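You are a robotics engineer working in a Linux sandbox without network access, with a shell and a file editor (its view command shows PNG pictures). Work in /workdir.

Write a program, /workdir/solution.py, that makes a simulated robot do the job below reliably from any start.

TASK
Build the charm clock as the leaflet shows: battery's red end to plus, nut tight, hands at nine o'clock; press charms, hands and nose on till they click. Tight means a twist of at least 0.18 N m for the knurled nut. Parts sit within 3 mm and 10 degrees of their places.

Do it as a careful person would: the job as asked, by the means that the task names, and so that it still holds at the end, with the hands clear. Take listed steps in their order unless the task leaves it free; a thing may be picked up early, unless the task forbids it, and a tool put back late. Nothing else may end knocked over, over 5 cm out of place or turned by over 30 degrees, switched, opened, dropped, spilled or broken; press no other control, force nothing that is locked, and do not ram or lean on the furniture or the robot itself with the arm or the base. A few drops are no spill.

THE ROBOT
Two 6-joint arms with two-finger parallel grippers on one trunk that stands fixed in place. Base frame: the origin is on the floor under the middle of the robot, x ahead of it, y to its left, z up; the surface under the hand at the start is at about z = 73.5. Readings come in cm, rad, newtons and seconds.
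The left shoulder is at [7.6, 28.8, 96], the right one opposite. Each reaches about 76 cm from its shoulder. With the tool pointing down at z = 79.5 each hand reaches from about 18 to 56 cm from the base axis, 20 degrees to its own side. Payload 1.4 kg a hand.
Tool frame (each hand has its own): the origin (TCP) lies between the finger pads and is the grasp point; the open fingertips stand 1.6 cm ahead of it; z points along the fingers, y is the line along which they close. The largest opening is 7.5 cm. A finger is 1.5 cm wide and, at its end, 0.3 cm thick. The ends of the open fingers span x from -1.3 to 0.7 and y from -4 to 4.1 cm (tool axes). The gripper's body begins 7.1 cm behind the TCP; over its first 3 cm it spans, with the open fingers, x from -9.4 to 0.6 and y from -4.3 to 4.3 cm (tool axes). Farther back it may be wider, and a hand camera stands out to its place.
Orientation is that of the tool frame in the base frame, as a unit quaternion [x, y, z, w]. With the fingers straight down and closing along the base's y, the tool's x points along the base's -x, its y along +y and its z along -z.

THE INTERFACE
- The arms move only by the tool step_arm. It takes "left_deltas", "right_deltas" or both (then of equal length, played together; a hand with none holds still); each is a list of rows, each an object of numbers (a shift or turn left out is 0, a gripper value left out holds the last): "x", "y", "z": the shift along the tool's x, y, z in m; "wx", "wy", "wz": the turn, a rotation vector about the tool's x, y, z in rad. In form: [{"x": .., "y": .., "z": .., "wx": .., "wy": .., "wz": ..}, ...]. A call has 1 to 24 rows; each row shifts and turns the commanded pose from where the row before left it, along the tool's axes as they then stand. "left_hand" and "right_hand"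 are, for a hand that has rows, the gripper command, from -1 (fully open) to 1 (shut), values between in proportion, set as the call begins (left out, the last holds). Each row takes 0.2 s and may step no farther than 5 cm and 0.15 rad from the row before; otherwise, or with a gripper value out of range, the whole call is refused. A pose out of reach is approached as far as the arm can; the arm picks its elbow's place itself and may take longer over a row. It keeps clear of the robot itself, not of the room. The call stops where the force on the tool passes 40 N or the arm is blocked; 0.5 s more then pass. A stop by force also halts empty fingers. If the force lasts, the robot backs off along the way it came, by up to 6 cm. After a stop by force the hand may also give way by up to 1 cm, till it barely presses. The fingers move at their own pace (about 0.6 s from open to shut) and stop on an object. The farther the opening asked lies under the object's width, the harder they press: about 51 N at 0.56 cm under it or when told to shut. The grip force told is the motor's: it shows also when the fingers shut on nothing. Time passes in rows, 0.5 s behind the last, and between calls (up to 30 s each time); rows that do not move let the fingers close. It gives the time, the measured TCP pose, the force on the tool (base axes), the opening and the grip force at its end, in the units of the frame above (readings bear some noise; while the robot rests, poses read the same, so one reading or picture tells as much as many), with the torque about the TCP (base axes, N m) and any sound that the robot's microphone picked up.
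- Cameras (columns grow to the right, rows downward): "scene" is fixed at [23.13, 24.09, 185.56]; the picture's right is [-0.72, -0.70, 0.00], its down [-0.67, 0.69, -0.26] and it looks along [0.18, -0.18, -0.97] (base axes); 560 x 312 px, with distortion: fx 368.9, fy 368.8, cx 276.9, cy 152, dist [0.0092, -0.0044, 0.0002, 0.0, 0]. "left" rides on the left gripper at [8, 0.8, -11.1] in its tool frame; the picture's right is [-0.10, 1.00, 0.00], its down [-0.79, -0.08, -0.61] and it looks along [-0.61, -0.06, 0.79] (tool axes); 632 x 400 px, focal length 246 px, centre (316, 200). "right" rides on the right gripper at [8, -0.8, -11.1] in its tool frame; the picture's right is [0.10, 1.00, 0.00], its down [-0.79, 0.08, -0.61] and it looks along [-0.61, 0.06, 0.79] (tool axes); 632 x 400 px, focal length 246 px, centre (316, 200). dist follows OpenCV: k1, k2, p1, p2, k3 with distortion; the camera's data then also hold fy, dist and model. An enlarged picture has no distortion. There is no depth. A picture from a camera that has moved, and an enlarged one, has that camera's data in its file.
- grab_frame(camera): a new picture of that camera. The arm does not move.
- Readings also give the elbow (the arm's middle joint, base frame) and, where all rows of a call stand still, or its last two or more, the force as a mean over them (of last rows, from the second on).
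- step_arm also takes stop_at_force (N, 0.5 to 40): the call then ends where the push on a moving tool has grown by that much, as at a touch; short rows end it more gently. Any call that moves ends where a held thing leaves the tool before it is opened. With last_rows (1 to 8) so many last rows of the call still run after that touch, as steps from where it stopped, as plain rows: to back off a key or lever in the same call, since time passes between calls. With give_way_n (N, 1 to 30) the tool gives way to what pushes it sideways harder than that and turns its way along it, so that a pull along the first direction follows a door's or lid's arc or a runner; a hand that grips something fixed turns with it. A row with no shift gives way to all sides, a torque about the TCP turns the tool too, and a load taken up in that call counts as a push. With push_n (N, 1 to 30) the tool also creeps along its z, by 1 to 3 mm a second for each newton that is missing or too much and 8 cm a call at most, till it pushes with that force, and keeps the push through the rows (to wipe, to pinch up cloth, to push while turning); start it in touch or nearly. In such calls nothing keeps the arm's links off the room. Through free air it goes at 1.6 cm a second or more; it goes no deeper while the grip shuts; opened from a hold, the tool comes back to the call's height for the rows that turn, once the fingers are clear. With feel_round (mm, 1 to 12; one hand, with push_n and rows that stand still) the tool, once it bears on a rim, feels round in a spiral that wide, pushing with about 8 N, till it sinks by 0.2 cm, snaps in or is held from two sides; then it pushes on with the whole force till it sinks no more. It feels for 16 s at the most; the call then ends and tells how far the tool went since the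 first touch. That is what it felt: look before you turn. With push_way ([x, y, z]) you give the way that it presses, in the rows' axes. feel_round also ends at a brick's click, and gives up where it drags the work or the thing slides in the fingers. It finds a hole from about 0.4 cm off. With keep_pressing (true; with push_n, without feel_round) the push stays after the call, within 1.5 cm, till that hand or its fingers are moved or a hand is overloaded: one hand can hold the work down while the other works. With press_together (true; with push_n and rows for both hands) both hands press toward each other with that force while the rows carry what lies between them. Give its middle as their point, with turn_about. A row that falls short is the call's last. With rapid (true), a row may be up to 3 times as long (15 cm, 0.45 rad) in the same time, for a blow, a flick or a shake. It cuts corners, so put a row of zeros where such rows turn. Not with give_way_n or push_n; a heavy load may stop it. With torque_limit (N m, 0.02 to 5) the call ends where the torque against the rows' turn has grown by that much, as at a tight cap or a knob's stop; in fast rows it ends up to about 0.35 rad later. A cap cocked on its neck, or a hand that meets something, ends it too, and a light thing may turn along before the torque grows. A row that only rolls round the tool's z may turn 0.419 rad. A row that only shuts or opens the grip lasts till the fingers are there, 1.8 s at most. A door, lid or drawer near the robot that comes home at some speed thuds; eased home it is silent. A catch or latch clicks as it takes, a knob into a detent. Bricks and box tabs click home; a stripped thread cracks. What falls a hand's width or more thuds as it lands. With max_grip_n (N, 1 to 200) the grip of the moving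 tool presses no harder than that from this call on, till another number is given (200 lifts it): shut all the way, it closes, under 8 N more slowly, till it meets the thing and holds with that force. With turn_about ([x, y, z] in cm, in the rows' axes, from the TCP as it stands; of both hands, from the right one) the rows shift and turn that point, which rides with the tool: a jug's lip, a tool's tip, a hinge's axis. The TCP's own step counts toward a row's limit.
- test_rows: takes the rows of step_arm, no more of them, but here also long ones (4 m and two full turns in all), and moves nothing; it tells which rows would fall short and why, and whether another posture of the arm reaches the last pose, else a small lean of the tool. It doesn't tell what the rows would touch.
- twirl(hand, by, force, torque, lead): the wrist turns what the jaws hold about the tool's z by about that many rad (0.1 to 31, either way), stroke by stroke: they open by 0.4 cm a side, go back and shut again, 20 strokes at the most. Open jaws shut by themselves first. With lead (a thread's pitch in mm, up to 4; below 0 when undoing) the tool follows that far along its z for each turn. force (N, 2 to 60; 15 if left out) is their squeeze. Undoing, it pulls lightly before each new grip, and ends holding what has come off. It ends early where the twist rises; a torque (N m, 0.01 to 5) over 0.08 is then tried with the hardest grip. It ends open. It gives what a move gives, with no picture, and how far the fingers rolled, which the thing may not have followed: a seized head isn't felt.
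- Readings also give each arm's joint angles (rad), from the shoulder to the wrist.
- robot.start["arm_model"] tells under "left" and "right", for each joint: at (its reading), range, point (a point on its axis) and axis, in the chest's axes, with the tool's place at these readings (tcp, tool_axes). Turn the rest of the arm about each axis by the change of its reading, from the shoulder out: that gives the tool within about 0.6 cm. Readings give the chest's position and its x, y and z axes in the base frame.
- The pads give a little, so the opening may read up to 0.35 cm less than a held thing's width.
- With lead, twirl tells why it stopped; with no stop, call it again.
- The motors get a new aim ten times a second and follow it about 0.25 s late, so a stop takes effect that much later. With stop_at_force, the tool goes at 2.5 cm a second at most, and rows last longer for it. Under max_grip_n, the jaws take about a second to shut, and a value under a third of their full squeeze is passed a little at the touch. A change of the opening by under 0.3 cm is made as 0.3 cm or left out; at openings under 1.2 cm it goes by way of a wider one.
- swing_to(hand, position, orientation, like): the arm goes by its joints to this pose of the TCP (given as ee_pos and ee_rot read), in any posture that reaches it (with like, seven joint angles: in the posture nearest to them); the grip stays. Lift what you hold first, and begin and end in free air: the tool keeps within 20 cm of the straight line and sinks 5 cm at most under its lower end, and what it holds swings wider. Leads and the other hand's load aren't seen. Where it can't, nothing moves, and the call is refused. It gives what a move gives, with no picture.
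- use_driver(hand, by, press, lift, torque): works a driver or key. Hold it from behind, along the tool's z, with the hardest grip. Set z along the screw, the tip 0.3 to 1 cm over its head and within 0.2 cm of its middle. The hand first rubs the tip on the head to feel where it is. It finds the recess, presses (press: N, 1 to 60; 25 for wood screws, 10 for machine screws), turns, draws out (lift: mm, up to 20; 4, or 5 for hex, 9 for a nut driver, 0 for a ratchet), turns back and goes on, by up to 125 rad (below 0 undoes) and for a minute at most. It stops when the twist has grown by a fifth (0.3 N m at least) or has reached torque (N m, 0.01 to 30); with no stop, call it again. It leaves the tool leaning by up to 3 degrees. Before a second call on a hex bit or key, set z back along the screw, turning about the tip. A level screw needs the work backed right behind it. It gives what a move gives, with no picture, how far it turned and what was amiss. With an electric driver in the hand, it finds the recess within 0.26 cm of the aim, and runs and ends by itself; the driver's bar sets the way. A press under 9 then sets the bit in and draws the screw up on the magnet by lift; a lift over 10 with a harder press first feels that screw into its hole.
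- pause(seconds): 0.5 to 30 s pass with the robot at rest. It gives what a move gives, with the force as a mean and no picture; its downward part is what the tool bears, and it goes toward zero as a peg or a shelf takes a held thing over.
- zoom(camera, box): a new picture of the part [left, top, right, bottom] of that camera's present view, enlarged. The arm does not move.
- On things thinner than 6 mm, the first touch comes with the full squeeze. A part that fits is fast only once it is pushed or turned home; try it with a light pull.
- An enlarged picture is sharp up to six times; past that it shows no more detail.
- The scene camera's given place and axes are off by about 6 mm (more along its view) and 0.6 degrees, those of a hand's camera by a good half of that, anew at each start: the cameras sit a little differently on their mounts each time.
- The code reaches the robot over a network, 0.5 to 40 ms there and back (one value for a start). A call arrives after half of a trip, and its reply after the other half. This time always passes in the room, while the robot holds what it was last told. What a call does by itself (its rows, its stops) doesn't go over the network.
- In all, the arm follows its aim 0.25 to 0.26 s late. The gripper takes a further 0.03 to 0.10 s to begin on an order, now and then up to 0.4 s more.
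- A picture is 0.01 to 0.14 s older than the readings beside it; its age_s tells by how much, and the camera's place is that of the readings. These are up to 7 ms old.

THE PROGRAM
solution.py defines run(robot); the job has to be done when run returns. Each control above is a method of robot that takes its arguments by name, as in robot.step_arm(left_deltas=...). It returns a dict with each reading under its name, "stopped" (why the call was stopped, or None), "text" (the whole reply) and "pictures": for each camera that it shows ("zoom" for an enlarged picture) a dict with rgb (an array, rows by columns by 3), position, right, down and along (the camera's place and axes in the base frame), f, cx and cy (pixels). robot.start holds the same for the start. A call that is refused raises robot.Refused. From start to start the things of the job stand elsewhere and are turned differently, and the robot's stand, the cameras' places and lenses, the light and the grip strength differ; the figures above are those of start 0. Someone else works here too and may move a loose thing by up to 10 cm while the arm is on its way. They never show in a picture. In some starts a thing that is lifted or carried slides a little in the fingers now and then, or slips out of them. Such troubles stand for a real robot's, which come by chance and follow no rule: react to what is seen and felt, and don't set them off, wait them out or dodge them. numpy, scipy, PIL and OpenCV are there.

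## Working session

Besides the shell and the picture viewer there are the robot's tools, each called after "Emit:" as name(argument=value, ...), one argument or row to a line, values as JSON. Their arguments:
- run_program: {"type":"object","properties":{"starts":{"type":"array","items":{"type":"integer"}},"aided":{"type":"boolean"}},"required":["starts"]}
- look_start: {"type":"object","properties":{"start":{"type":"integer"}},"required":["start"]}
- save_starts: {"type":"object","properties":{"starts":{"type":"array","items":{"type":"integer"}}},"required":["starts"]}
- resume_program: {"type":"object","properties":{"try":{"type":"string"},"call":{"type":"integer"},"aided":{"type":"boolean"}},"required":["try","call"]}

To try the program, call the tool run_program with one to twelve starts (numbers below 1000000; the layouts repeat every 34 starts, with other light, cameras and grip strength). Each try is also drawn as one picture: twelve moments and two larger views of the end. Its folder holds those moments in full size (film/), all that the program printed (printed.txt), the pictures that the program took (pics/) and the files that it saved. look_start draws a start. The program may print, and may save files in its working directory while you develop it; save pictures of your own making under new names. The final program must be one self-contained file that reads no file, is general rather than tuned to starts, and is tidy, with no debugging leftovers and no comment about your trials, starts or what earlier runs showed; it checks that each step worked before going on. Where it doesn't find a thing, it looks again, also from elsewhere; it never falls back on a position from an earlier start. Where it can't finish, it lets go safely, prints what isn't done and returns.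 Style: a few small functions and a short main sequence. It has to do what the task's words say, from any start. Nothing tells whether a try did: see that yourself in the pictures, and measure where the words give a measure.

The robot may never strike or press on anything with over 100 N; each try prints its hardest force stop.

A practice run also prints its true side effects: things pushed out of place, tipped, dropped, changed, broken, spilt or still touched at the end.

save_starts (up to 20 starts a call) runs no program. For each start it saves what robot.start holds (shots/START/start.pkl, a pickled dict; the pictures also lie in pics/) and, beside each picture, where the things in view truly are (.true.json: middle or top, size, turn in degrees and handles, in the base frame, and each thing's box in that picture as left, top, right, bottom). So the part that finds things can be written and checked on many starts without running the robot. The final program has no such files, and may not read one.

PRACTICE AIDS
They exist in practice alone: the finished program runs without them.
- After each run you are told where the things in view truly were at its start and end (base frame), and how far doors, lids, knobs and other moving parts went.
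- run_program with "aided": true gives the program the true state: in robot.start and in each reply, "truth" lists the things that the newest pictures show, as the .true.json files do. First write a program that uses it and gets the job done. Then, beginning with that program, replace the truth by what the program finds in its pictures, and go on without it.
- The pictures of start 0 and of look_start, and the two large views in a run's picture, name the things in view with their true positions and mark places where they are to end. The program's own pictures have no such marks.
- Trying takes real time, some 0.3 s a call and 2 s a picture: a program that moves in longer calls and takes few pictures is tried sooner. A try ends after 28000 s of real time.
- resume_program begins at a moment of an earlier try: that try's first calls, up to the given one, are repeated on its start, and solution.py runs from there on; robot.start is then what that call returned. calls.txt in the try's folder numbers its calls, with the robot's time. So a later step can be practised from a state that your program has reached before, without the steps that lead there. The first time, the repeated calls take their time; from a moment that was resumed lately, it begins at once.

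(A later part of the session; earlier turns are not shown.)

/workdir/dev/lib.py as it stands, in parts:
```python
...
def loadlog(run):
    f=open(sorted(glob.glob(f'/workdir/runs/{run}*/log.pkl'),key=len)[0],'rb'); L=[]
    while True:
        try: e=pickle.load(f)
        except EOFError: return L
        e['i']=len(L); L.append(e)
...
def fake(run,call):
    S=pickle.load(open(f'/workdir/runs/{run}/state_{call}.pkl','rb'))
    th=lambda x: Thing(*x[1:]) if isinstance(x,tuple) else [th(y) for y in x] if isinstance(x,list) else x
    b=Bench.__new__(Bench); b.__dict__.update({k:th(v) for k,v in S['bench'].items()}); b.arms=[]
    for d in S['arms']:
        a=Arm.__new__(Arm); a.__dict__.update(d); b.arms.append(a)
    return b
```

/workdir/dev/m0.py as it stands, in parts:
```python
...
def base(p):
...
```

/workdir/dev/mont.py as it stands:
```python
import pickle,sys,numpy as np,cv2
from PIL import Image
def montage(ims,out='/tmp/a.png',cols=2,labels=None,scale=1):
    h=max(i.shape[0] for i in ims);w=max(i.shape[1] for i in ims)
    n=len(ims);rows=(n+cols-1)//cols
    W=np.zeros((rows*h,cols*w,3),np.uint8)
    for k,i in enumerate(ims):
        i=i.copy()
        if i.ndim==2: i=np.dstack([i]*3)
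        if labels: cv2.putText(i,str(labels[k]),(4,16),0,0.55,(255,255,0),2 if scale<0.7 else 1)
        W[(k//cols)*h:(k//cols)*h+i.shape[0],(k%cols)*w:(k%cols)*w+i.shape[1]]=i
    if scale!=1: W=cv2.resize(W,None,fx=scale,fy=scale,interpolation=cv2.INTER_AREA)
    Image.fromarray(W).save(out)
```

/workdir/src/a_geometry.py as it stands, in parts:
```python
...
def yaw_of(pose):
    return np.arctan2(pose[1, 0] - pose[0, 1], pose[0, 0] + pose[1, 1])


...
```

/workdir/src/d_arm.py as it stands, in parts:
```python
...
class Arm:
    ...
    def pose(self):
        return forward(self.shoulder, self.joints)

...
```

```bash
cd /workdir; cat dev/lib.py dev/sum.sh dev/st.py dev/show.py dev/show2.py dev/ed.py; ls runs | tail -20; ls runs/029_start0 | head -30; df -h /workdir | tail -1
```

```text
import glob,pickle,json,sys,time
src=''.join(open(f).read() for f in sorted(glob.glob('/workdir/src/[a-y]_*.py')))
exec(compile(src,'src','exec'))
from mont import montage
np.set_printoptions(precision=2,suppress=True,linewidth=170)
def mkpic(d,cam=None,fingers=()): return Picture(d['rgb'],d['f'],(d['cx'],d['cy']),camera_pose(d) if cam is None else cam,fingers)
def overlay(pic,things,im=None,extra=()):
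    im=pic.rgb.copy() if im is None else im
    for t in things:
        L=t.layers if isinstance(t,Thing) else t
        P=outline_samples(pic,L,range(len(L)))[0]
        for u in pic.project(P).astype(int): im[u[1],u[0]]=(0,0,255)
        if isinstance(t,Thing):
            u=pic.project(t.pose[:3,3]).astype(int); cv2.putText(im,f'{t.name} {t.share:.2f}',(int(u[0])-20,int(u[1])-12),0,0.35,(255,255,0))
    return im
SMALL=[n for n in KINDS if n not in('base','dial')]
def loadlog(run):
    f=open(sorted(glob.glob(f'/workdir/runs/{run}*/log.pkl'),key=len)[0],'rb'); L=[]
    while True:
        try: e=pickle.load(f)
        except EOFError: return L
        e['i']=len(L); L.append(e)
def rgbof(e): return np.ascontiguousarray(cv2.imdecode(e['data']['rgb'],1)[...,::-1])
def poseof(e,offsets=None): return e['pose'] if 'pose' in e else forward(SHOULDERS[e['side']],e['reading']+(e['offsets'] if offsets is None else offsets))
def picof(e,offsets=None,lens=None):
    d=e['data']; P=poseof(e,offsets)
    return Picture(rgbof(e),d['f'],(d['cx'],d['cy']),P@(e['lens'] if lens is None else lens),moved(finger_model(e['opening']),P))
def pics(L,t=''): return [e for e in L if e['kind']=='pic' and e['tag'].startswith(t)]
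def log(*a,**k): pass
def tag(t): pass
def log_text(*a): print(*[round(float(x), 2) if isinstance(x, (float, np.floating)) else x for x in a])
import re
NAMES={'bear face dial':'dial','clock battery':'battery','knurled nut':'nut','pink heart charm':'heart','gold star charm':'star','hour hand':'hour hand','minute hand':'minute hand'}
def truth_things(lst):
    out=[]
    for t in lst:
        n=NAMES.get(t['name'],t['name'].replace(' charm',''))
        if 'nose' in n: n='nose'
        if n not in KINDS: continue
        yaw=np.radians(t['yaw']+(90 if n=='hour hand' else 0)); P=points_of(KINDS[n].model); mid=(P.min(0)+P.max(0))/2
        out.append(Thing(n,flat(*t['centre'][:2],t['foot_top_z'][0],yaw)@shift(-mid[0],-mid[1],0),1))
    return out
def truth_of(k):
    T={}
    for f in glob.glob(f'/workdir/shots/{k%34}/pics/*.true.json'):
        for t in json.load(open(f))['things']: T[(t['name'],tuple(t['centre']))]=t
    return truth_things(T.values())
def fake(run,call):
    S=pickle.load(open(f'/workdir/runs/{run}/state_{call}.pkl','rb'))
    th=lambda x: Thing(*x[1:]) if isinstance(x,tuple) else [th(y) for y in x] if isinstance(x,list) else x
    b=Bench.__new__(Bench); b.__dict__.update({k:th(v) for k,v in S['bench'].items()}); b.arms=[]
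    for d in S['arms']:
        a=Arm.__new__(Arm); a.__dict__.update(d); b.arms.append(a)
    return b
#!/bin/bash
# sum.sh runprefix
cd /workdir/runs
for r in $(ls -d $1_start* | sort -V); do echo -n "== $r: "; grep -E "TROUBLE|STEP|>>|DONE|Error" $r/text.txt | grep -v -E "torque grew|shut on nothing" | sed -E 's/stopped in row [0-9]+ \((l|r)[a-z]+ hand\)://; s/; the commanded.*//; s/\(the readings.*//; s/ +/ /g' | grep -v "met something" | awk '/STEP/{printf "%s%s ",$1,substr($4,1,3); next}{printf "{%s} ",substr($0,1,60)}'; echo; done
from lib import *
L=loadlog(sys.argv[1]); lo,hi=int(sys.argv[2]),int(sys.argv[3])
for e in L:
    if lo<=e['call']<=hi and e['kind']=='step':
        P=e['pose']; s=e['side']; print(e['call'],s[0],len(e['rows']),{k[-4:]:round(v,2) for k,v in e['options'].items()},'tip',(P@np.r_[PAD,1])[:3],'q',e['reading'],'o',e['opening'],'F',e['reply'][s+'_contact_force'],e['reply'].get('heard') or '')
from lib import *
# show.py run out cols scale tagprefixes [from call] [to call]
run,cols,scale,tags=sys.argv[1],int(sys.argv[2]),float(sys.argv[3]),tuple(sys.argv[4].split(','))
lo=int(sys.argv[5]) if len(sys.argv)>5 else 0; hi=int(sys.argv[6]) if len(sys.argv)>6 else 1e9
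ims=[]
for r in run.split(','):
  for e in loadlog(r):
    if e['kind']=='pic' and e['tag'].startswith(tags) and lo<=e['call']<=hi:
        im=cv2.resize(rgbof(e),None,fx=scale,fy=scale,interpolation=cv2.INTER_AREA); cv2.putText(im,f"{e['call']} {e['tag']}",(3,12),0,0.45,(255,255,0)); ims.append(im)
ims=[cv2.resize(im,ims[0].shape[1::-1]) for im in ims]
while len(ims)%cols: ims.append(ims[0]*0)
cv2.imwrite('/tmp/a.png',np.vstack([np.hstack(ims[i:i+cols]) for i in range(0,len(ims),cols)])[...,::-1]); print(len(ims))
from lib import *
# show2.py run cols scale call,call,...
run,cols,scale=sys.argv[1],int(sys.argv[2]),float(sys.argv[3]); calls=list(map(int,sys.argv[4].split(',')))
P={e['call']:e for e in pics(loadlog(run))}; ims=[]
for c in calls:
    if c not in P: print('no',c); continue
    e=P[c]; im=cv2.resize(rgbof(e),(int(632*scale),int(400*scale)),interpolation=cv2.INTER_AREA); cv2.putText(im,f"{c} {e['tag']}",(3,12),0,0.45,(255,255,0)); ims.append(im)
while len(ims)%cols: ims.append(ims[0]*0)
cv2.imwrite('/tmp/a.png',np.vstack([np.hstack(ims[i:i+cols]) for i in range(0,len(ims),cols)])[...,::-1])
def sub(path, a, b, n=1):
    path='/workdir/src/'+path if '/' not in path else path
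    s=open(path).read(); assert s.count(a)>=1, (path,a); s=s.replace(a,b) if n==0 else s.replace(a,b,n); open(path,'w').write(s)
def between(path, a, b, new):
    path='/workdir/src/'+path if '/' not in path else path
    s=open(path).read(); i=s.index(a); j=s.index(b,i) if b else len(s); open(path,'w').write(s[:i]+new+s[j:])
024_start2
025_start2
026_start2
027_start2
028_start0
028_start1
028_start17
028_start3
029_start0
029_start1
029_start10
029_start11
029_start12
029_start13
029_start4
029_start5
029_start6
029_start7
029_start8
029_start9
calls.txt
film
film.png
log.pkl
pics
printed.txt
solution.py
state_132.pkl
state_162.pkl
state_374.pkl
state_88.pkl
text.txt
/dev/vda        252G  6.4G   75G   8% /
```

```bash
cd /workdir; dev/sum.sh 029 | cut -c1-900; sed -n '/STEP 2/,$p' runs/029_start0/text.txt | cut -c1-190 | head -60
```

```text
== 029_start0: [88]bat [132]dia [162]nut {[181] >> the force on the tool passed its limit at 40 N } [374]gre {[406] TROUBLE the clock has moved} 
== 029_start1: [102]bat [143]dia [179]nut [399]gre {[571] TROUBLE the green bear does not go on} [605]blu {[752] TROUBLE the blue bear does not go on} {[912] TROUBLE the blue bear does not go on} {[1068] TROUBLE the blue bear does not go on} {[1227] TROUBLE the blue bear does not go on} 
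== 029_start4: [87]bat [129]dia [153]nut [364]gre [460]blu [487]yel [532]red {[687] TROUBLE the red bear does not go on} [737]hea [778]hea {[926] TROUBLE the heart does not go on} [966]hea [998]hea {[1119] TROUBLE the heart does not go on} [1156]sta [1188]sta {[1339] TROUBLE the star does not go on} [1379]sta {[1524] TROUBLE the star does not go on} {[1695] TROUBLE the star does not go on} [1734]sta [1762]hou [1818]min [1866]nos {[1891] DONE} 
== 029_start5: [111]bat [155]dia [188]nut [431]gre {[473] >> the force on the tool passed its limit at 40 N } {[587] TROUBLE the green bear does not go on} [635]blu [724]yel {[870] TROUBLE the yellow bear does not go on} {[1023] TROUBLE the yellow bear does not go on} {[1183] TROUBLE the yellow bear does not go on} [1234]red {[1274] >> the arm was blocked (hand on something outside)} {[1288] >> the arm was blocked (hand on something outside)} {[1302] >> the arm was blocked (hand on something outside)} {[1316] >> the arm was blocked (hand on something outside)} {[1330] >> the arm was blocked (hand on something outside)} {[1344] >> the arm was blocked (hand on something outside)} {[1357] >> the arm was blocked (hand on something outside)} {[1358] >> the arm was blocked (hand on something outside)} {[1373] >> the arm was blocked (hand on something outside)} {[1386] >> the arm was blocked (h
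== 029_start6: [83]bat [110]dia [139]nut [392]gre {[572] TROUBLE the green bear does not go on} {[743] TROUBLE the green bear does not go on} {[899] TROUBLE the green bear does not go on} [933]blu [958]yel [1059]red [1084]hea [1135]hea [1178]hea {[1307] TROUBLE the heart does not go on} [1390]hea [1432]sta [1492]sta [1562]sta [1595]sta {[1757] TROUBLE the star does not go on} [1798]hou [1846]min [1876]nos {[1917] DONE} 
== 029_start7: [81]bat [129]dia [171]nut [366]gre [418]blu {[441] >> the force on the tool passed its limit at 40 N } [459]yel [499]red {[657] TROUBLE the red bear does not go on} [707]hea [849]hea [879]hea [933]hea [966]sta [1010]sta [1043]sta [1100]sta [1192]hou [1266]min [1373]nos {[1422] DONE} 
== 029_start8: [85]bat [131]dia [196]nut [455]gre [547]blu [597]yel [671]red {[810] TROUBLE the red bear does not go on} {[965] TROUBLE the red bear does not go on} [1015]hea {[1163] TROUBLE the heart does not go on} {[1320] TROUBLE the heart does not go on} [1369]hea {[1514] TROUBLE the heart does not go on} [1555]hea [1582]hea {[1721] TROUBLE the heart does not go on} {[1875] TROUBLE the heart does not go on} [1924]sta {[1948] >> the arm was blocked} [1966]sta {[2105] TROUBLE the star does not go on} [2149]sta [2179]sta [2222]hou [2251]min [2311]nos {[2367] DONE} 
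== 029_start9: [103]bat [221]dia {[283] TROUBLE the dial could not be taken up} [352]nut {IndexError: index 0 is out of bounds for axis 0 with size 0} 
== 029_start10: [88]bat [136]dia [171]nut [374]gre {[555] TROUBLE the green bear does not go on} {[711] TROUBLE the green bear does not go on} {[862] TROUBLE the green bear does not go on} {[1014] TROUBLE the green bear does not go on} 
== 029_start11: {[84] TROUBLE the star is out of reach} {[87] TROUBLE the star is out of reach} {[89] TROUBLE the star is out of reach} {[91] TROUBLE the star is out of reach} forSTE 
== 029_start12: [84]bat [136]dia [185]nut {[220] TROUBLE the clock has moved} 
== 029_start13: 
[162] STEP 2 nut
[162] route nut [60.96 -7.38] 0.82 right final pitch 24.0 width 2.5
[167] hover nut 0.87 0.47 [ 0.59  0.39 -0.02] 0.12 z -0.06
[170]    round 0.45 by reading [-0.09 -0.12 -0.21] seen [-0.17 -0.33 -0.29]
[173]    round 0.07 by reading [ 0.13  0.27 -0.18] seen [ 0.06  0.27 -0.42]
[176]    round 0.45 by reading [ 0.05 -0.27 -0.25] seen [ 0.04 -0.2  -0.24]
[179]    round 0.62 by reading [-0.09  0.14  0.67] seen [-0.27 -0.06  0.54]
[181]    >> stopped in row 4 (right hand): the force on the tool passed its limit at 40 N (the readings are from after the stop); the commanded pose is now the measured one
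[181] TROUBLE the right arm met something: stopped in row 4 (right hand): the force on the tool passed its limit at 40 N (the readings are from after the stop); the commanded pose is now the
[186] clock 0.88 [-0.12  0.   -0.1   0.06  0.07 -0.05] z -0.04
[186] route nut [61.82 -6.66] 1.35 right final pitch 30.0 width 2.5
[190] hover nut 0.88 0.47 [-0.42 -0.37 -0.23] 2.95 z -0.09
[193]    round 0.16 by reading [-0.18  0.12 -0.05] seen [-0.18  0.17 -0.08]
[195] gripped 2.46 2.5 [-0.17  0.24  0.05] 47.0
[196] held nut [0.3, 0.31, 0.3, 0.31] [-0.12  0.02 -0.05  0.01 -0.16  0.17] 2.46
[196]    grasp error [-0.07  0.04  0.  ]
[199] clock 0.87 [ 0.05  0.07  0.1  -0.02 -0.07  0.06] z 0.06
[200] held nut [0.63] [-0.06  0.02  0.01 -0.19  0.   -0.03] 2.46
[201]    near [-0.  -2.2 35.9 -1.  -0.1  0. ] F [0.4, 2.1, 0.3] 
[202] clock 0.88 [ 0.05  0.04 -0.01  0.11  0.1   0.03] z 0.05
[203]    down [ 2.8  1.6 29.8  0.1 -0.3 -0.1] F [0.5, 1.3, -0.4] 
[204]    down [ 1.4  1.6 23.7  0.3 -0.1 -0.1] F [1.4, 1.8, -0.3] 
[205]    down [-0.3  1.7 18.   0.5  0.2 -0.2] F [-0.8, -1.5, 0.8] 
[206]    down [-0.4  0.6  7.7  0.2 -0.1  0. ] F [1.1, 0.3, -0.1] 
[207]    down [-0.5  0.5  3.1 -0.1  0.   0.2] F [-0.6, -1.2, 2.6] 
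[208]    touch [-0.6  0.1  2.3 -0.2  0.   0.2] F [-2.0, -1.2, 5.7] 
[209] clock 0.88 [-0.02 -0.14 -0.25 -0.15 -0.04  0.17] z -0.18
[209]    MISS nut right aim [0. 0.] miss [0.75 0.24 4.75] tool [0.36 0.7  4.75]
[214] clock 0.86 [ 0.02  0.07  0.32  0.17  0.03 -0.  ] z 0.14
[215] truth [([45.7, 0.0, 79.2], [78.8, 79.7], -127.0, 0)] [45.53 -0.21 78.39] -30.4
[218] clock 0.83 [-0.07 -0.07 -0.28 -0.11  0.17 -0.11] z -0.14
[221] nut grip 2.46 [ 0.03 -0.01 -0.02]
[223] screw 0 0.04 [-0.    0.09 -0.19] 77.78 2.45 5.5 None
[224] screw 0 0.05 [ 0.1   0.04 -0.12] 5.2 2.45 5.3 None
[225] screw 0 0.05 [-0.09 -0.1  -0.17] -66.67 2.45 4.6 None
[226] screw 0 0.03 [-0.01 -0.14 -0.15] -73.71 2.45 4.5 None
[232] clock 0.86 [ 0.19  0.17  0.17  0.1  -0.06 -0.19] z 0.03
[235] nut grip 2.39 [0.21 0.15 0.13]
[237] screw 0 0.04 [-0.18 -0.05 -0.22] 78.07 2.38 8.1 None
[238] screw 0 0.1 [-0.37  0.14 -0.14] 5.61 2.39 6.1 None
[239] screw 0 0.05 [-0.35  0.38 -0.2 ] -66.52 2.38 4.9 None
[240] screw 0 0.06 [-0.28  0.33 -0.2 ] -73.17 2.38 3.3 None
[246] clock 0.87 [-0.16 -0.05  0.   -0.03  0.05 -0.2 ] z 0.03
[253] nut grip 2.44 [0.01 0.12 0.17]
[255] screw 0 0.03 [-0.07  0.11 -0.22] 79.13 2.39 7.9 None
[256] screw 0 0.03 [-0.04  0.05 -0.16] 6.33 2.39 6.3 None
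[257] screw 0 0.07 [-0.15  0.02 -0.22] -65.96 2.38 5.8 None
[258] screw 0 0.06 [-0.14 -0.02 -0.2 ] -73.09 2.38 4.5 None
[264] clock 0.86 [-0.05 -0.01  0.   -0.   -0.01 -0.  ] z 0.04
[267] nut grip 2.45 [ 0.03  0.04 -0.2 ]
[269] screw 0 0.04 [-0.1   0.02 -0.22] 78.55 2.44 4.8 None
[270] screw 0 0.1 [-0.13  0.01 -0.15] 5.87 2.39 6.6 None
[271] screw 0 0.03 [-0.23  0.06 -0.18] -66.54 2.39 5.6 None
[272] screw 0 0.07 [-0.22  0.03 -0.2 ] -73.27 2.39 4.5 None
[278] clock 0.86 [ 0.11 -0.13 -0.02 -0.07 -0.09 -0.05] z 0.01
[283] nut grip 2.45 [0.15 0.04 0.09]
[285] screw 0 0.04 [-0.06 -0.   -0.19] 78.54 2.44 6.2 None
[286] screw 0 0.09 [-0.06  0.01 -0.13] 6.23 2.44 4.7 None
[287] screw 0 0.03 [-0.13  0.06 -0.16] -65.75 2.42 6.6 None
[288] screw 0 0.01 [-0.1  -0.03 -0.19] -73.08 2.42 5.3 None
```

```bash
cd /workdir/dev; python st.py 029_start0 163 186; cd ..; sed -n '/^\[33[0-9]/,$p' runs/029_start0/text.txt | cut -c1-170 | head -70
```

```text
163 l 24 {} tip [32.03 48.72 96.29] q [ 0.62  0.29  1.51  1.26 -0.02 -0.36] o 5.24 F [1.7, 0.8, 0.0] 
164 l 9 {} tip [19.92 51.78 96.84] q [ 1.05  0.1   1.71  1.27 -0.01 -0.05] o 5.24 F [1.2, 0.4, 0.1] 
165 r 24 {'hand': -0.2} tip [61.4  -8.09 77.88] q [ 0.43  1.22  0.66  0.77 -0.19 -0.39] o 4.49 F [0.2, 0.1, 0.1] 
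166 r 1 {'hand': -0.2} tip [61.4  -8.09 77.87] q [ 0.43  1.22  0.67  0.77 -0.19 -0.39] o 4.49 F [0.7, -0.5, -0.5] 
168 r 7 {'hand': -0.04} tip [61.73 -7.21 75.19] q [ 0.45  1.31  0.59  0.76 -0.21 -0.4 ] o 3.91 F [-4.8, -2.8, 0.2] 
169 r 7 {} tip [61.46 -7.11 74.07] q [ 0.45  1.33  0.6   0.74 -0.21 -0.4 ] o 3.89 F [2.5, -0.2, 3.0] 
171 r 4 {'hand': -0.04} tip [61.24 -6.95 75.18] q [ 0.45  1.32  0.57  0.78 -0.2  -0.4 ] o 3.91 F [-4.6, -2.4, 0.8] 
172 r 7 {} tip [61.76 -6.52 74.18] q [ 0.45  1.36  0.54  0.76 -0.2  -0.41] o 3.91 F [-1.9, -1.1, -0.7] 
174 r 4 {'hand': -0.04} tip [62.33 -6.8  77.06] q [ 0.45  1.31  0.53  0.79 -0.2  -0.4 ] o 3.91 F [2.8, 1.5, -0.6] 
175 r 11 {} tip [61.68 -7.05 74.11] q [ 0.45  1.31  0.63  0.71 -0.2  -0.4 ] o 3.91 F [4.0, 1.6, 2.9] 
177 r 4 {'hand': -0.04} tip [61.62 -7.03 76.2 ] q [ 0.45  1.3   0.56  0.79 -0.21 -0.41] o 3.91 F [-3.5, -2.0, 0.6] 
178 r 7 {} tip [61.55 -6.72 75.02] q [ 0.45  1.33  0.55  0.78 -0.21 -0.41] o 3.91 F [-0.9, -1.6, -0.5] 
180 r 4 {'hand': -0.04} tip [61.88 -6.79 75.91] q [ 0.45  1.31  0.56  0.77 -0.2  -0.4 ] o 3.91 F [-15.3, -7.0, 4.2] 
181 r 7 {} tip [60.36 -7.48 73.92] q [ 0.45  1.32  0.61  0.78 -0.2  -0.4 ] o 3.89 F [-2.5, -1.9, 3.6] 
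182 r 3 {} tip [60.49 -7.41 73.67] q [ 0.45  1.33  0.6   0.78 -0.2  -0.4 ] o 3.91 F [3.9, 3.0, -0.9] 
183 r 19 {} tip [59.52 -7.94 85.9 ] q [ 0.45  1.11  0.56  1.   -0.2  -0.4 ] o 3.91 F [3.4, 1.7, -0.2] 
184 r 24 {} tip [ 19.84 -52.03  97.49] q [-1.03  0.08  1.7   1.28 -0.05  0.04] o 3.91 F [1.0, -0.1, 0.1] 
185 l 22 {'hand': -1.0} tip [42.09  2.16 88.37] q [-0.67  0.7   1.17  1.02 -0.02  0.  ] o 7.5 F [-1.7, 1.2, -1.1] 
[330] screw 0 0.06 [-0.1   0.03 -0.11] 5.3 2.44 6.3 None
[331] screw 0 0.03 [-0.22 -0.03 -0.21] -66.63 2.42 3.5 None
[332] screw 0 0.04 [-0.11 -0.09 -0.19] -73.78 2.42 6.2 None
[338] clock 0.87 [ 0.05 -0.04  0.    0.03  0.05 -0.06] z 0.04
[345] nut grip 2.38 [ 0.06 -0.02  0.12]
[347] screw 0 0.04 [-0.14 -0.08 -0.32] 78.2 2.37 6.6 None
[348] screw 0 0.03 [-0.09 -0.01 -0.21] 6.22 2.37 5.7 None
[349] screw 0 0.05 [-0.21 -0.   -0.27] -66.17 2.37 5.7 None
[350] screw 0 0.06 [-0.17 -0.06 -0.29] -73.05 2.37 3.8 None
[356] clock 0.89 [ 0.08 -0.03 -0.02 -0.07 -0.09 -0.14] z 0.02
[359] nut grip 2.44 [0.05 0.07 0.04]
[361] screw 0 -0.03 [-0.09 -0.09 -0.2 ] 78.31 2.38 6.2 None
[362] screw 0 0.04 [-0.07  0.01 -0.12] 5.85 2.37 5.5 None
[363]    >> stopped in row 8 (right hand): the torque grew by the amount asked; the commanded pose is now the measured one
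[363] screw 0 -0.07 [-0.16  0.16 -0.04] -17.14 2.37 0.1 stopped in row 8 (right hand): the torque grew by the amount
[364] screw 3 0.13 [-0.15  0.04 -0.29] -20.28 2.37 6.9 None
[365] screw 2 0.15 [-0.16  0.03 -0.22] -23.68 2.37 6.3 None
[366] screw 3 0.17 [-0.12  0.02 -0.23] -26.96 2.37 5.7 None
[367] screw 3 0.23 [-0.15 -0.03 -0.22] -30.28 2.37 5.0 None
[368] screw 3 0.27 [-0.16 -0.04 -0.18] -33.64 2.37 4.5 None
[369] screw 3 0.33 [-0.13 -0.07 -0.15] -37.02 2.37 3.6 None
[370] screw 3 0.36 [-0.15 -0.09 -0.12] -40.27 2.37 2.7 None
[371] screw 3 0.4 [-0.15 -0.17 -0.12] -43.32 2.37 1.1 None
[374] SNAP nut
[374] STEP 3 green bear
[374] route green bear [ 50.75 -13.62] 1.32 right final pitch 24.0 width 3.17
[376] hover green bear 0.85 0.22 [ 0.01 -0.15 -0.21] -0.41 z -0.18
[379]    round 0.53 by reading [1.25 0.02 0.47] seen [ 1.38 -0.24  0.63]
[382]    round 0.62 by reading [ 1.13 -0.11  0.67] seen [ 1.41 -0.19  0.76]
[385]    round 0.56 by reading [-2.86 -0.21 -0.37] seen [-2.87 -0.24 -0.44]
[388]    round 0.08 by reading [-2.42 -0.58 -0.46] seen [-2.48 -0.61 -0.58]
[391]    round 0.06 by reading [-1.61 -0.6  -0.44] seen [-1.58 -0.55 -0.35]
[394]    round 0.05 by reading [ 2.88  0.72 -0.2 ] seen [ 2.87  0.67 -0.23]
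[397]    round 0.05 by reading [0.13 0.37 0.11] seen [0.13 0.42 0.09]
[399] gripped 3.11 3.17 [0.18 0.39 0.13] 48.7
[400] held green bear [0.04, 0.22, 0.61, 0.26] [ 0.02  0.31  0.25 -0.37 -0.2   0.06] 3.11
[400]    grasp error [-0.   -0.06 -0.14]
[403] clock 0.1 [ 0.02 -0.11  0.02 -0.02 -0.19 -0.43] z 0.04
[405] clock 0.1 [-0.08  0.   -0.1  -0.11 -0.03  0.45] z -0.08
[406] TROUBLE the clock has moved
[410] held green bear [0.68] [ 0.   -0.01  0.   -0.08  0.08 -0.06] 3.11
[411] put [ 0.03  0.04 -0.15] [-1.8, -2.8, 1.3]
[417] clock 0.08 [ 0.05 -0.04 -0.05 -0.1  -0.06  0.25] z -0.03
[419] clock 0.09 [ 0.01  0.16 -0.07 -0.04 -0.07  0.66] z -0.05
[421] large dial [0.42]
[423] clock 0.11 [ 0.17 -0.12  0.01 -0.15 -0.11 -0.06] z 0.03
[425] clock 0.11 [ 0.18 -0.15 -0.01 -0.19 -0.17 -0.06] z 0.01
[427] large dial [0.36]
[430] clock 0.1 [-0.06  0.08  0.03 -0.11 -0.03  0.27] z 0.05
[432] clock 0.11 [-0.07  0.08  0.06 -0.09 -0.03  0.69] z 0.08
[434] large dial [0.31]
[436] clock 0.11 [-0.23  0.07  0.06 -0.11 -0.12  0.84] z 0.08
[438] clock 0.12 [-0.23  0.08  0.05 -0.08 -0.14  0.75] z 0.07
[440] large dial [0.39]
[440] Traceback (most recent call last):
  File "solution.py", line 1454, in persist
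    return action(bench, *arguments)
  File "solution.py", line 1440, in fit
    seat(bench, load, place, step)
    ~~~~^^^^^^^^^^^^^^^^^^^^^^^^^^
  File "solution.py", line 1354, in seat
    raise Trouble('the clock has moved')
<run_path>.Trouble: the clock has moved

During handling of the above exception, another exception occurred:

Traceback (most recent call last):
  File "solution.py", line 1517, in run
    main(bench, extra)
    ~~~~^^^^^^^^^^^^^^
```

```bash
cd /workdir/dev; python st.py 029_start0 371 403; python show2.py 029_start0 3 0.6 376,379,382,385,388,391,394,397,403
```

```text
371 r 5 {} tip [45.29 -0.54 78.9 ] q [ 0.64  0.97  1.09  0.98 -0.13 -1.38] o 2.37 F [0.3, 3.7, 1.1] 
372 r 6 {} tip [45.53 -0.87 79.09] q [ 0.63  0.96  1.1   0.98 -0.14 -1.41] o 2.37 F [-1.2, 1.5, -3.3] 
373 r 3 {'hand': -0.12} tip [45.71 -1.82 79.1 ] q [ 0.62  0.95  1.1   0.99 -0.16 -1.41] o 4.17 F [-0.8, 0.7, -0.1] 
374 r 8 {} tip [46.32 -1.62 83.68] q [ 0.62  0.9   1.02  1.1  -0.16 -1.42] o 4.17 F [0.0, 0.3, -1.0] 
375 r 17 {'hand': -0.38} tip [ 51.02 -13.58  78.71] q [ 0.39  0.66  1.69  0.28 -0.05 -0.05] o 5.17 F [-0.3, 1.4, 0.9] 
377 r 7 {'hand': -0.22} tip [ 51.2  -13.81  76.95] q [ 0.38  0.69  1.72  0.21 -0.03 -0.03] o 4.56 F [-2.7, -2.4, 8.2] 
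378 r 11 {} tip [ 52.11 -13.71  74.79] q [ 0.38  0.74  1.74  0.1  -0.05 -0.03] o 4.55 F [-0.6, -3.4, 10.0] 
380 r 4 {'hand': -0.22} tip [ 52.14 -13.69  75.01] q [ 0.38  0.73  1.75  0.08 -0.05  0.  ] o 4.55 F [4.3, -0.9, 3.4] 
381 r 11 {} tip [ 51.86 -13.59  74.82] q [ 0.39  0.73  1.78  0.05 -0.05  0.  ] o 4.52 F [4.3, -4.4, 7.3] 
383 r 7 {'hand': -0.22} tip [ 47.57 -13.6   73.87] q [ 0.42  0.71  1.81  0.17 -0.04 -0.01] o 4.54 F [5.5, -2.2, 2.2] 
384 r 7 {} tip [ 47.58 -13.61  73.69] q [ 0.41  0.71  1.82  0.15 -0.04 -0.02] o 4.55 F [0.5, -1.0, 10.2] 
386 r 7 {'hand': -0.22} tip [ 47.78 -13.85  73.68] q [ 0.4   0.73  1.78  0.21 -0.04 -0.05] o 4.58 F [-4.6, -1.3, 9.5] 
387 r 11 {} tip [ 48.03 -13.94  73.68] q [ 0.4   0.75  1.74  0.25 -0.05 -0.07] o 4.56 F [-8.8, -2.7, 14.5] 
389 r 10 {'hand': -0.22} tip [ 48.27 -13.97  73.74] q [ 0.4   0.77  1.68  0.31 -0.05 -0.06] o 4.56 F [-10.1, -3.2, 4.2] 
390 r 11 {} tip [ 48.85 -13.97  73.69] q [ 0.4   0.78  1.68  0.29 -0.05 -0.05] o 4.55 F [-16.5, -4.2, 17.6] 
392 r 10 {'hand': -0.22} tip [ 60.95 -10.09  77.73] q [ 0.38  0.83  1.6  -0.17 -0.05 -0.02] o 4.56 F [-1.1, -0.2, 0.0] 
393 r 23 {} tip [ 53.33 -12.65  73.93] q [ 0.39  0.83  1.6   0.18 -0.05 -0.03] o 4.56 F [0.3, -0.4, 3.3] 
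395 r 7 {'hand': -0.22} tip [ 50.59 -13.12  74.1 ] q [ 0.4   0.78  1.69  0.2  -0.06 -0.04] o 4.56 F [1.5, -0.6, -1.0] 
396 r 7 {} tip [ 50.59 -12.99  74.24] q [ 0.4   0.76  1.7   0.18 -0.04 -0.05] o 4.56 F [1.6, 1.0, -0.7] 
398 r 3 {'ip_n': 6, 'hand': 1.0} tip [ 50.59 -13.    74.24] q [ 0.4   0.76  1.7   0.18 -0.04 -0.05] o 3.16 F [0.4, 1.0, 1.0] 
399 r 3 {'ip_n': 200, 'hand': 1.0} tip [ 50.64 -12.98  74.26] q [ 0.4   0.76  1.7   0.18 -0.04 -0.05] o 3.11 F [1.0, 0.9, 1.4] 
401 r 8 {} tip [ 50.53 -13.05  78.12] q [ 0.4   0.68  1.68  0.3  -0.04 -0.05] o 3.11 F [-0.3, 0.6, -1.2] 
402 r 16 {} tip [45.69  7.46 80.08] q [ 0.84  0.99  1.01  0.75 -0.3  -0.81] o 3.11 F [-2.0, -2.4, 0.0] 
```

View /tmp/a.png

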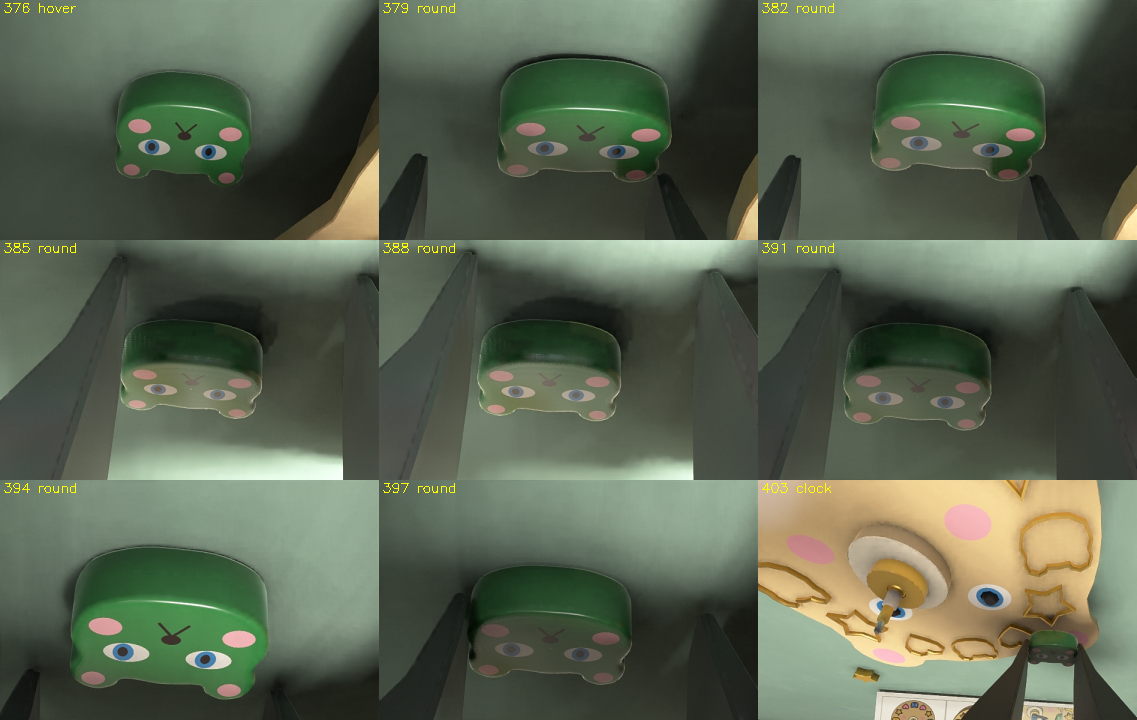

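```bash
cd /workdir/runs/029_start0; ls film; sed -n '370,405p' calls.txt | cut -c1-150; cat printed.txt | cut -c1-600 | head -40
```

```text
00_0s.png
01_40s.png
02_66s.png
03_109s.png
04_159s.png
05_213s.png
06_299s.png
07_379s.png
08_529s.png
09_741s.png
10_823s.png
11_922s.png
370 808.5 s step_arm
371 810.1 s step_arm
372 811.8 s step_arm
373 813.2 s step_arm
374 815.3 s step_arm
375 820.1 s step_arm
376 820.1 s zoom
377 822.8 s step_arm
378 825.5 s step_arm
379 825.6 s zoom
380 827.0 s step_arm
381 829.8 s step_arm
382 829.8 s zoom
383 831.9 s step_arm
384 833.8 s step_arm
385 833.9 s zoom
386 835.9 s step_arm
387 838.6 s step_arm
388 838.7 s zoom
389 841.5 s step_arm
390 844.3 s step_arm
391 844.3 s zoom
392 847.0 s step_arm
393 852.1 s step_arm
394 852.1 s zoom
395 854.2 s step_arm
396 856.2 s step_arm
397 856.2 s zoom
398 858.5 s step_arm
399 859.6 s step_arm
400 859.6 s zoom
401 862.2 s step_arm
402 866.0 s step_arm
403 866.0 s zoom
404 867.5 s step_arm
405 867.5 s zoom
<run_path>.Trouble: the clock is not to be seen
```

View /workdir/runs/029_start0/film.png

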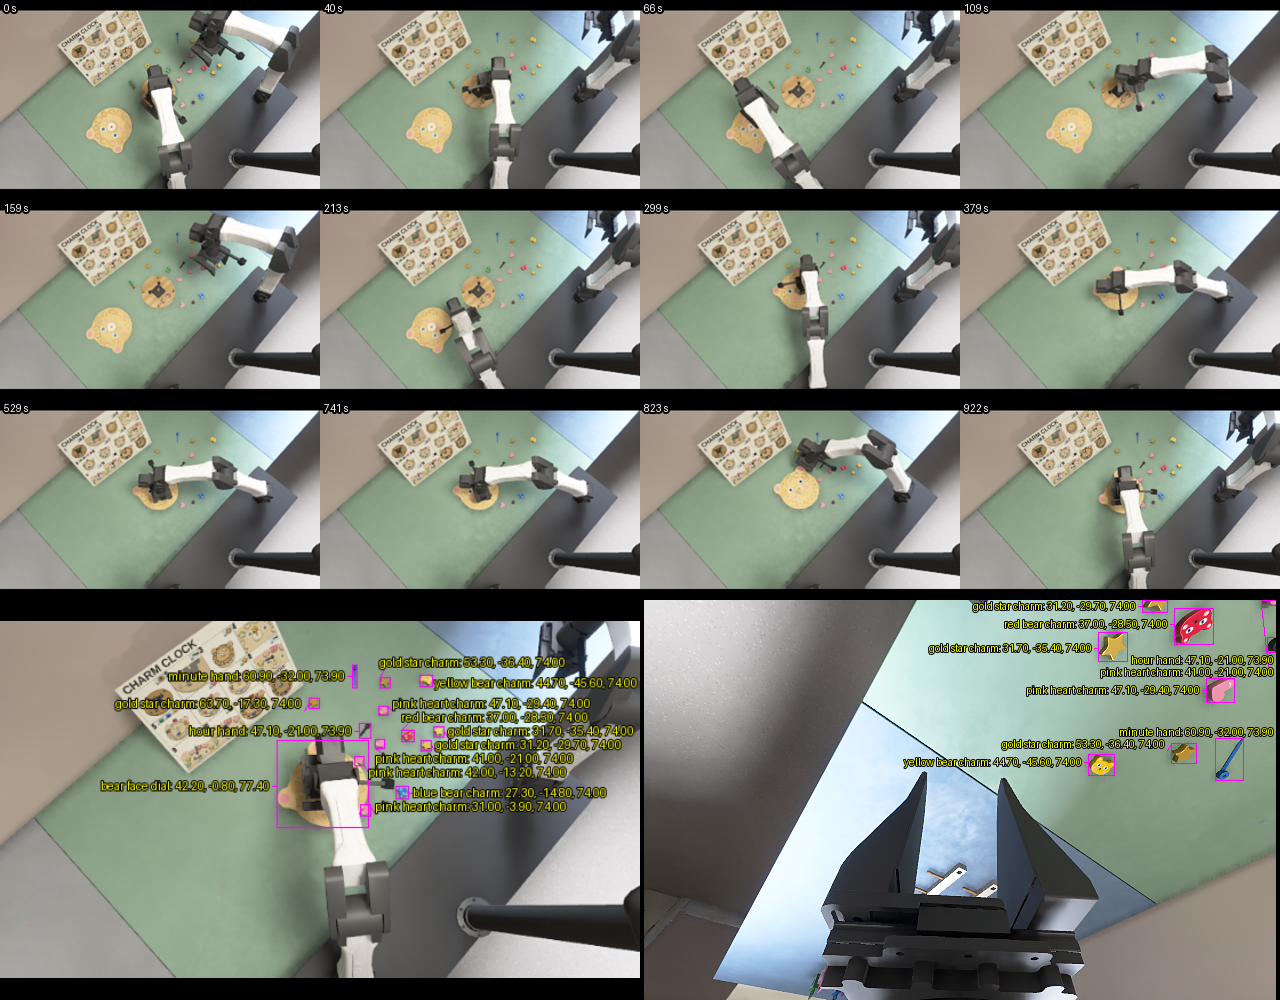

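```bash
cd /workdir/runs/029_start0; python -c "
import cv2,numpy as np
a=cv2.imread('film/10_823s.png'); print(a.shape)
h,w=a.shape[:2]
c=a[int(h*0.05):int(h*0.7),int(w*0.35):int(w*0.85)]
cv2.imwrite('/tmp/a.png',cv2.resize(c,None,fx=3,fy=3,interpolation=cv2.INTER_CUBIC))"; cd ../../dev; python - <<'E'
from lib import *
b=fake('029_start0',374)
print(b.base.pose[:3,3],np.degrees(yaw_of(b.base.pose)))
L=loadlog('029_start0')
for e in L:
    if e['call'] in (162,215,300,356,374,375,376,377,378,381,384,390,392,397,403) and e.get('truth'):
        print(e['call'],[(t['name'][:6],t['centre'],t['yaw'],t['tilt']) for t in e['truth'] if 'dial' in t['name'] or 'base' in t['name']])
E
```

```text
(400, 640, 3)
[45.45 -0.36 73.52] -91.26808085565455
162 [('bear f', [45.7, 0.0, 77.4], -90.0, 0)]
215 [('bear f', [45.6, 0.0, 77.4], -90.0, 0)]
300 [('bear f', [45.6, 0.0, 77.4], -91.0, 0)]
356 [('bear f', [45.5, -0.2, 77.4], -91.0, 0)]
374 [('bear f', [45.7, -0.7, 77.4], -94.0, 0)]
375 [('bear f', [45.7, -0.7, 77.4], -94.0, 0)]
376 [('bear f', [45.7, -0.7, 77.4], -94.0, 0)]
377 [('bear f', [45.7, -0.7, 77.4], -94.0, 0)]
378 [('bear f', [43.6, -2.6, 77.4], -74.0, 0)]
381 [('bear f', [43.6, -2.6, 77.4], -74.0, 0)]
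384 [('bear f', [41.9, -0.9, 77.4], -82.0, 0)]
390 [('bear f', [41.9, -0.9, 77.4], -82.0, 0)]
392 [('bear f', [42.2, -0.8, 77.4], -77.0, 0)]
397 [('bear f', [42.2, -0.8, 77.4], -77.0, 0)]
403 [('bear f', [42.2, -0.8, 77.4], -77.0, 0)]
```

View /tmp/a.png

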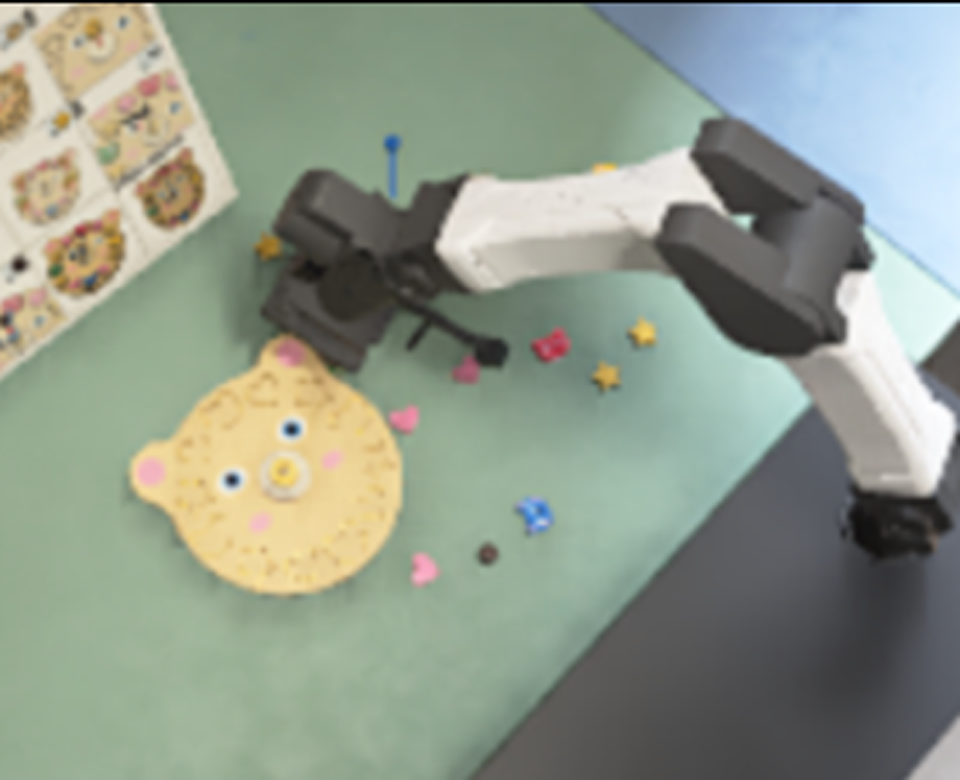

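```bash
cd /workdir/runs; sed -n '/STEP 2/,/Traceback/p' 029_start12/text.txt | cut -c1-170 | head -60; cd ../dev;  python st.py 029_start12 186 216; python - <<'E'
from lib import *
L=loadlog('029_start12'); last=None
for e in L:
    if e['call']>180 and e.get('truth'):
        t=[(t['name'][:6],t['centre'],t['yaw'],t['tilt']) for t in e['truth'] if 'dial' in t['name'] or 'nut' in t['name']]
        if t!=last: print(e['call'],t)
        last=t
E
```

```text
[185] STEP 2 nut
[185] route nut [55.14 23.42] 0.02 left final pitch 0.0 width 2.5
[187] hover nut 0.97 0.33 [-0.01  0.12  0.07] 2.03 z 0.1
[190]    round 0.84 by reading [-0.07  0.09  0.6 ] seen [-0.09 -0.01  0.67]
[193]    round 0.83 by reading [ 0.03 -0.04  0.68] seen [ 0.02 -0.02  0.68]
[196]    round 0.82 by reading [0.04 0.   0.54] seen [ 0.04 -0.04  0.61]
[199]    round 0.05 by reading [ 1.01  0.4  -0.33] seen [ 0.95  0.42 -0.37]
[202]    round 0.88 by reading [ 0.78  0.53 -0.25] seen [ 0.59  0.67 -0.26]
[205]    round 0.05 by reading [-1.13  0.23 -0.35] seen [-1.14  0.27 -0.39]
[208]    round 0.03 by reading [-1.12 -1.47 -0.29] seen [-1.08 -1.45 -0.29]
[211]    round 0.85 by reading [-0.77 -1.03 -0.22] seen [-0.41 -1.18 -0.26]
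[213] gripped 2.36 2.5 [ 1.   -0.26 -0.33] 50.6
[214] held nut [0.07, 0.07, 0.07, 0.07] [ 0.05  0.08 -0.03 -0.02  0.    0.26] 2.36
[214]    grasp error [ 0.02 -1.15 -0.28]
[217] clock 0.14 [ 0.16 -0.22  0.02 -0.1   0.11  1.01] z 0.07
[219] clock 0.18 [ 0.27 -0.34 -0.02 -0.06 -0.06 -0.4 ] z 0.03
[220] TROUBLE the clock has moved
[222] held nut [0.07, 0.08, 0.07, 0.07] [ 0.06  0.07 -0.02 -0.01  0.01  0.27] 2.36
[223] put [-0.14 -0.1   0.03] [-2.4, -0.6, 2.3]
[227] clock 0.16 [ 0.25 -0.1  -0.13 -0.06  0.02  2.68] z -0.08
[229] clock 0.18 [ 0.39 -0.36 -0.1  -0.06  0.1  -0.01] z -0.05
[231] large dial [0.35]
[233] clock 0.12 [-0.06 -0.2  -0.18 -0.07 -0.18  0.94] z -0.13
[235] clock 0.15 [-0.13 -0.34 -0.28 -0.13 -0.19  0.33] z -0.23
[237] large dial [0.26]
[240] clock 0.18 [ 0.3  -0.38  0.06 -0.11  0.05  0.07] z 0.11
[242] clock 0.24 [ 0.46 -0.71  0.07 -0.03 -0.01 -4.29] z 0.12
[244] large dial [0.35]
[247] clock 0.16 [ 0.25 -0.23 -0.23 -0.08  0.    0.33] z -0.18
[249] clock 0.16 [ 0.27 -0.25 -0.22 -0.08  0.    0.14] z -0.17
[251] large dial [0.38]
[251] Traceback (most recent call last):
186 l 11 {'hand': -0.2} tip [55.38 23.02 78.82] q [-0.22  1.09  0.88  1.16 -0.02 -1.33] o 4.54 F [-0.2, 0.8, -0.1] 
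188 l 7 {'hand': -0.04} tip [54.89 23.56 75.  ] q [-0.21  1.15  0.92  1.09 -0.02 -1.31] o 3.94 F [-1.6, 0.1, 0.1] 
189 l 7 {} tip [55.06 23.63 74.86] q [-0.21  1.16  0.91  1.08 -0.02 -1.3 ] o 3.94 F [-0.8, -0.7, 2.7] 
191 l 4 {'hand': -0.04} tip [55.1  23.64 74.9 ] q [-0.21  1.15  0.94  1.06 -0.02 -1.29] o 3.95 F [0.9, -0.3, 1.7] 
192 l 7 {} tip [55.18 23.6  74.87] q [-0.21  1.15  0.93  1.06 -0.02 -1.29] o 3.95 F [-2.0, 0.3, 4.2] 
194 l 4 {'hand': -0.04} tip [55.19 23.6  74.82] q [-0.21  1.15  0.93  1.06 -0.02 -1.3 ] o 3.95 F [-0.5, -0.1, 5.1] 
195 l 7 {} tip [55.21 23.62 74.73] q [-0.21  1.16  0.91  1.07 -0.02 -1.29] o 3.96 F [-2.1, -0.2, 8.0] 
197 l 4 {'hand': -0.04} tip [55.2  23.63 74.68] q [-0.21  1.17  0.9   1.08 -0.02 -1.29] o 3.96 F [-2.0, 0.6, 8.5] 
198 l 7 {} tip [56.17 24.06 73.79] q [-0.2   1.18  0.91  1.02  0.   -1.29] o 3.95 F [-1.0, 0.5, 9.9] 
200 l 4 {'hand': -0.04} tip [56.12 24.16 73.94] q [-0.2   1.15  0.98  0.97  0.01 -1.28] o 3.93 F [2.7, 2.0, 5.5] 
201 l 7 {} tip [55.95 24.18 73.87] q [-0.2   1.15  0.98  0.97  0.01 -1.29] o 3.91 F [1.9, 3.4, 7.0] 
203 l 4 {'hand': -0.04} tip [54.24 23.86 73.87] q [-0.21  1.15  0.98  1.04 -0.01 -1.28] o 3.94 F [2.4, 4.1, 3.6] 
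204 l 7 {} tip [54.23 23.74 73.78] q [-0.21  1.15  0.98  1.03 -0.01 -1.28] o 3.92 F [0.0, 5.4, 5.2] 
206 l 4 {'hand': -0.04} tip [54.18 22.06 73.85] q [-0.24  1.17  0.93  1.07 -0.03 -1.26] o 3.93 F [-2.6, 3.7, 2.0] 
207 l 7 {} tip [54.24 22.04 73.83] q [-0.24  1.18  0.92  1.07 -0.03 -1.25] o 3.93 F [0.7, 1.3, 5.1] 
209 l 7 {'hand': -0.04} tip [54.54 22.43 73.96] q [-0.22  1.2   0.87  1.11 -0.06 -1.26] o 3.92 F [-4.6, -0.8, 3.4] 
210 l 7 {} tip [54.59 22.48 73.9 ] q [-0.22  1.2   0.86  1.11 -0.06 -1.27] o 3.9 F [-1.5, -3.3, 6.9] 
212 l 3 {'ip_n': 6, 'hand': 1.0} tip [55.92 23.27 73.83] q [-0.2   1.2   0.86  1.07 -0.04 -1.28] o 2.44 F [-2.9, -0.9, 5.5] 
213 l 3 {'ip_n': 200, 'hand': 1.0} tip [56.   23.39 73.84] q [-0.2   1.2   0.87  1.06 -0.04 -1.28] o 2.36 F [-2.7, -1.3, 4.7] 
215 l 6 {} tip [55.91 23.68 76.34] q [-0.2   1.17  0.83  1.14 -0.03 -1.28] o 2.36 F [0.2, 0.2, -1.8] 
216 l 11 {} tip [45.36  9.47 83.61] q [-0.56  0.79  1.24  1.15 -0.05 -1.5 ] o 2.36 F [1.0, -1.5, -0.3] 
181 [('bear f', [45.7, 10.1, 77.4], -91.0, 0), ('knurle', [55.0, 23.4, 73.9], -32.0, 0)]
189 [('bear f', [45.7, 10.1, 77.6], -91.0, 1), ('knurle', [55.0, 23.4, 73.9], -32.0, 0)]
191 [('bear f', [45.7, 10.2, 77.6], -91.0, 2), ('knurle', [55.0, 23.4, 73.9], -32.0, 0)]
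192 [('bear f', [45.7, 10.2, 77.6], -91.0, 1), ('knurle', [55.0, 23.4, 73.9], -32.0, 0)]
195 [('bear f', [45.7, 10.2, 77.6], -91.0, 2), ('knurle', [55.0, 23.4, 73.9], -32.0, 0)]
197 [('bear f', [45.7, 10.2, 77.7], -92.0, 2), ('knurle', [55.0, 23.4, 73.9], -32.0, 0)]
198 [('bear f', [45.0, 10.8, 77.8], -98.0, 3), ('knurle', [55.5, 23.5, 73.9], -36.0, 0)]
203 [('bear f', [45.0, 10.7, 77.5], -98.0, 0), ('knurle', [55.1, 23.4, 73.9], -39.0, 0)]
204 [('bear f', [45.0, 10.7, 77.5], -98.0, 0), ('knurle', [55.0, 23.4, 73.9], -39.0, 0)]
206 [('bear f', [44.5, 9.5, 77.5], -101.0, 0), ('knurle', [54.8, 23.3, 73.9], -45.0, 0)]
207 [('bear f', [44.5, 9.5, 77.4], -101.0, 0), ('knurle', [54.8, 23.3, 73.9], -45.0, 0)]
212 [('bear f', [44.5, 9.5, 77.4], -101.0, 0), ('knurle', [55.8, 23.7, 74.0], -51.0, 0)]
213 [('bear f', [44.5, 9.5, 77.4], -101.0, 0), ('knurle', [55.9, 23.8, 74.0], -51.0, 1)]
215 [('bear f', [44.5, 9.5, 77.4], -101.0, 0), ('knurle', [55.8, 24.1, 76.3], -51.0, 1)]
216 [('bear f', [44.5, 9.5, 77.4], -101.0, 0), ('knurle', [45.5, 9.9, 83.7], -85.0, 3)]
221 [('bear f', [44.5, 9.5, 77.4], -101.0, 0), ('knurle', [55.3, 22.8, 75.7], -52.0, 2)]
223 [('bear f', [44.5, 9.5, 77.4], -101.0, 0), ('knurle', [54.9, 22.9, 74.0], -51.0, 3)]
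224 [('bear f', [44.5, 9.5, 77.4], -101.0, 0), ('knurle', [54.9, 22.9, 73.9], -51.0, 0)]
225 [('bear f', [44.5, 9.5, 77.4], -101.0, 0), ('knurle', [54.7, 22.9, 73.9], -51.0, 0)]
```

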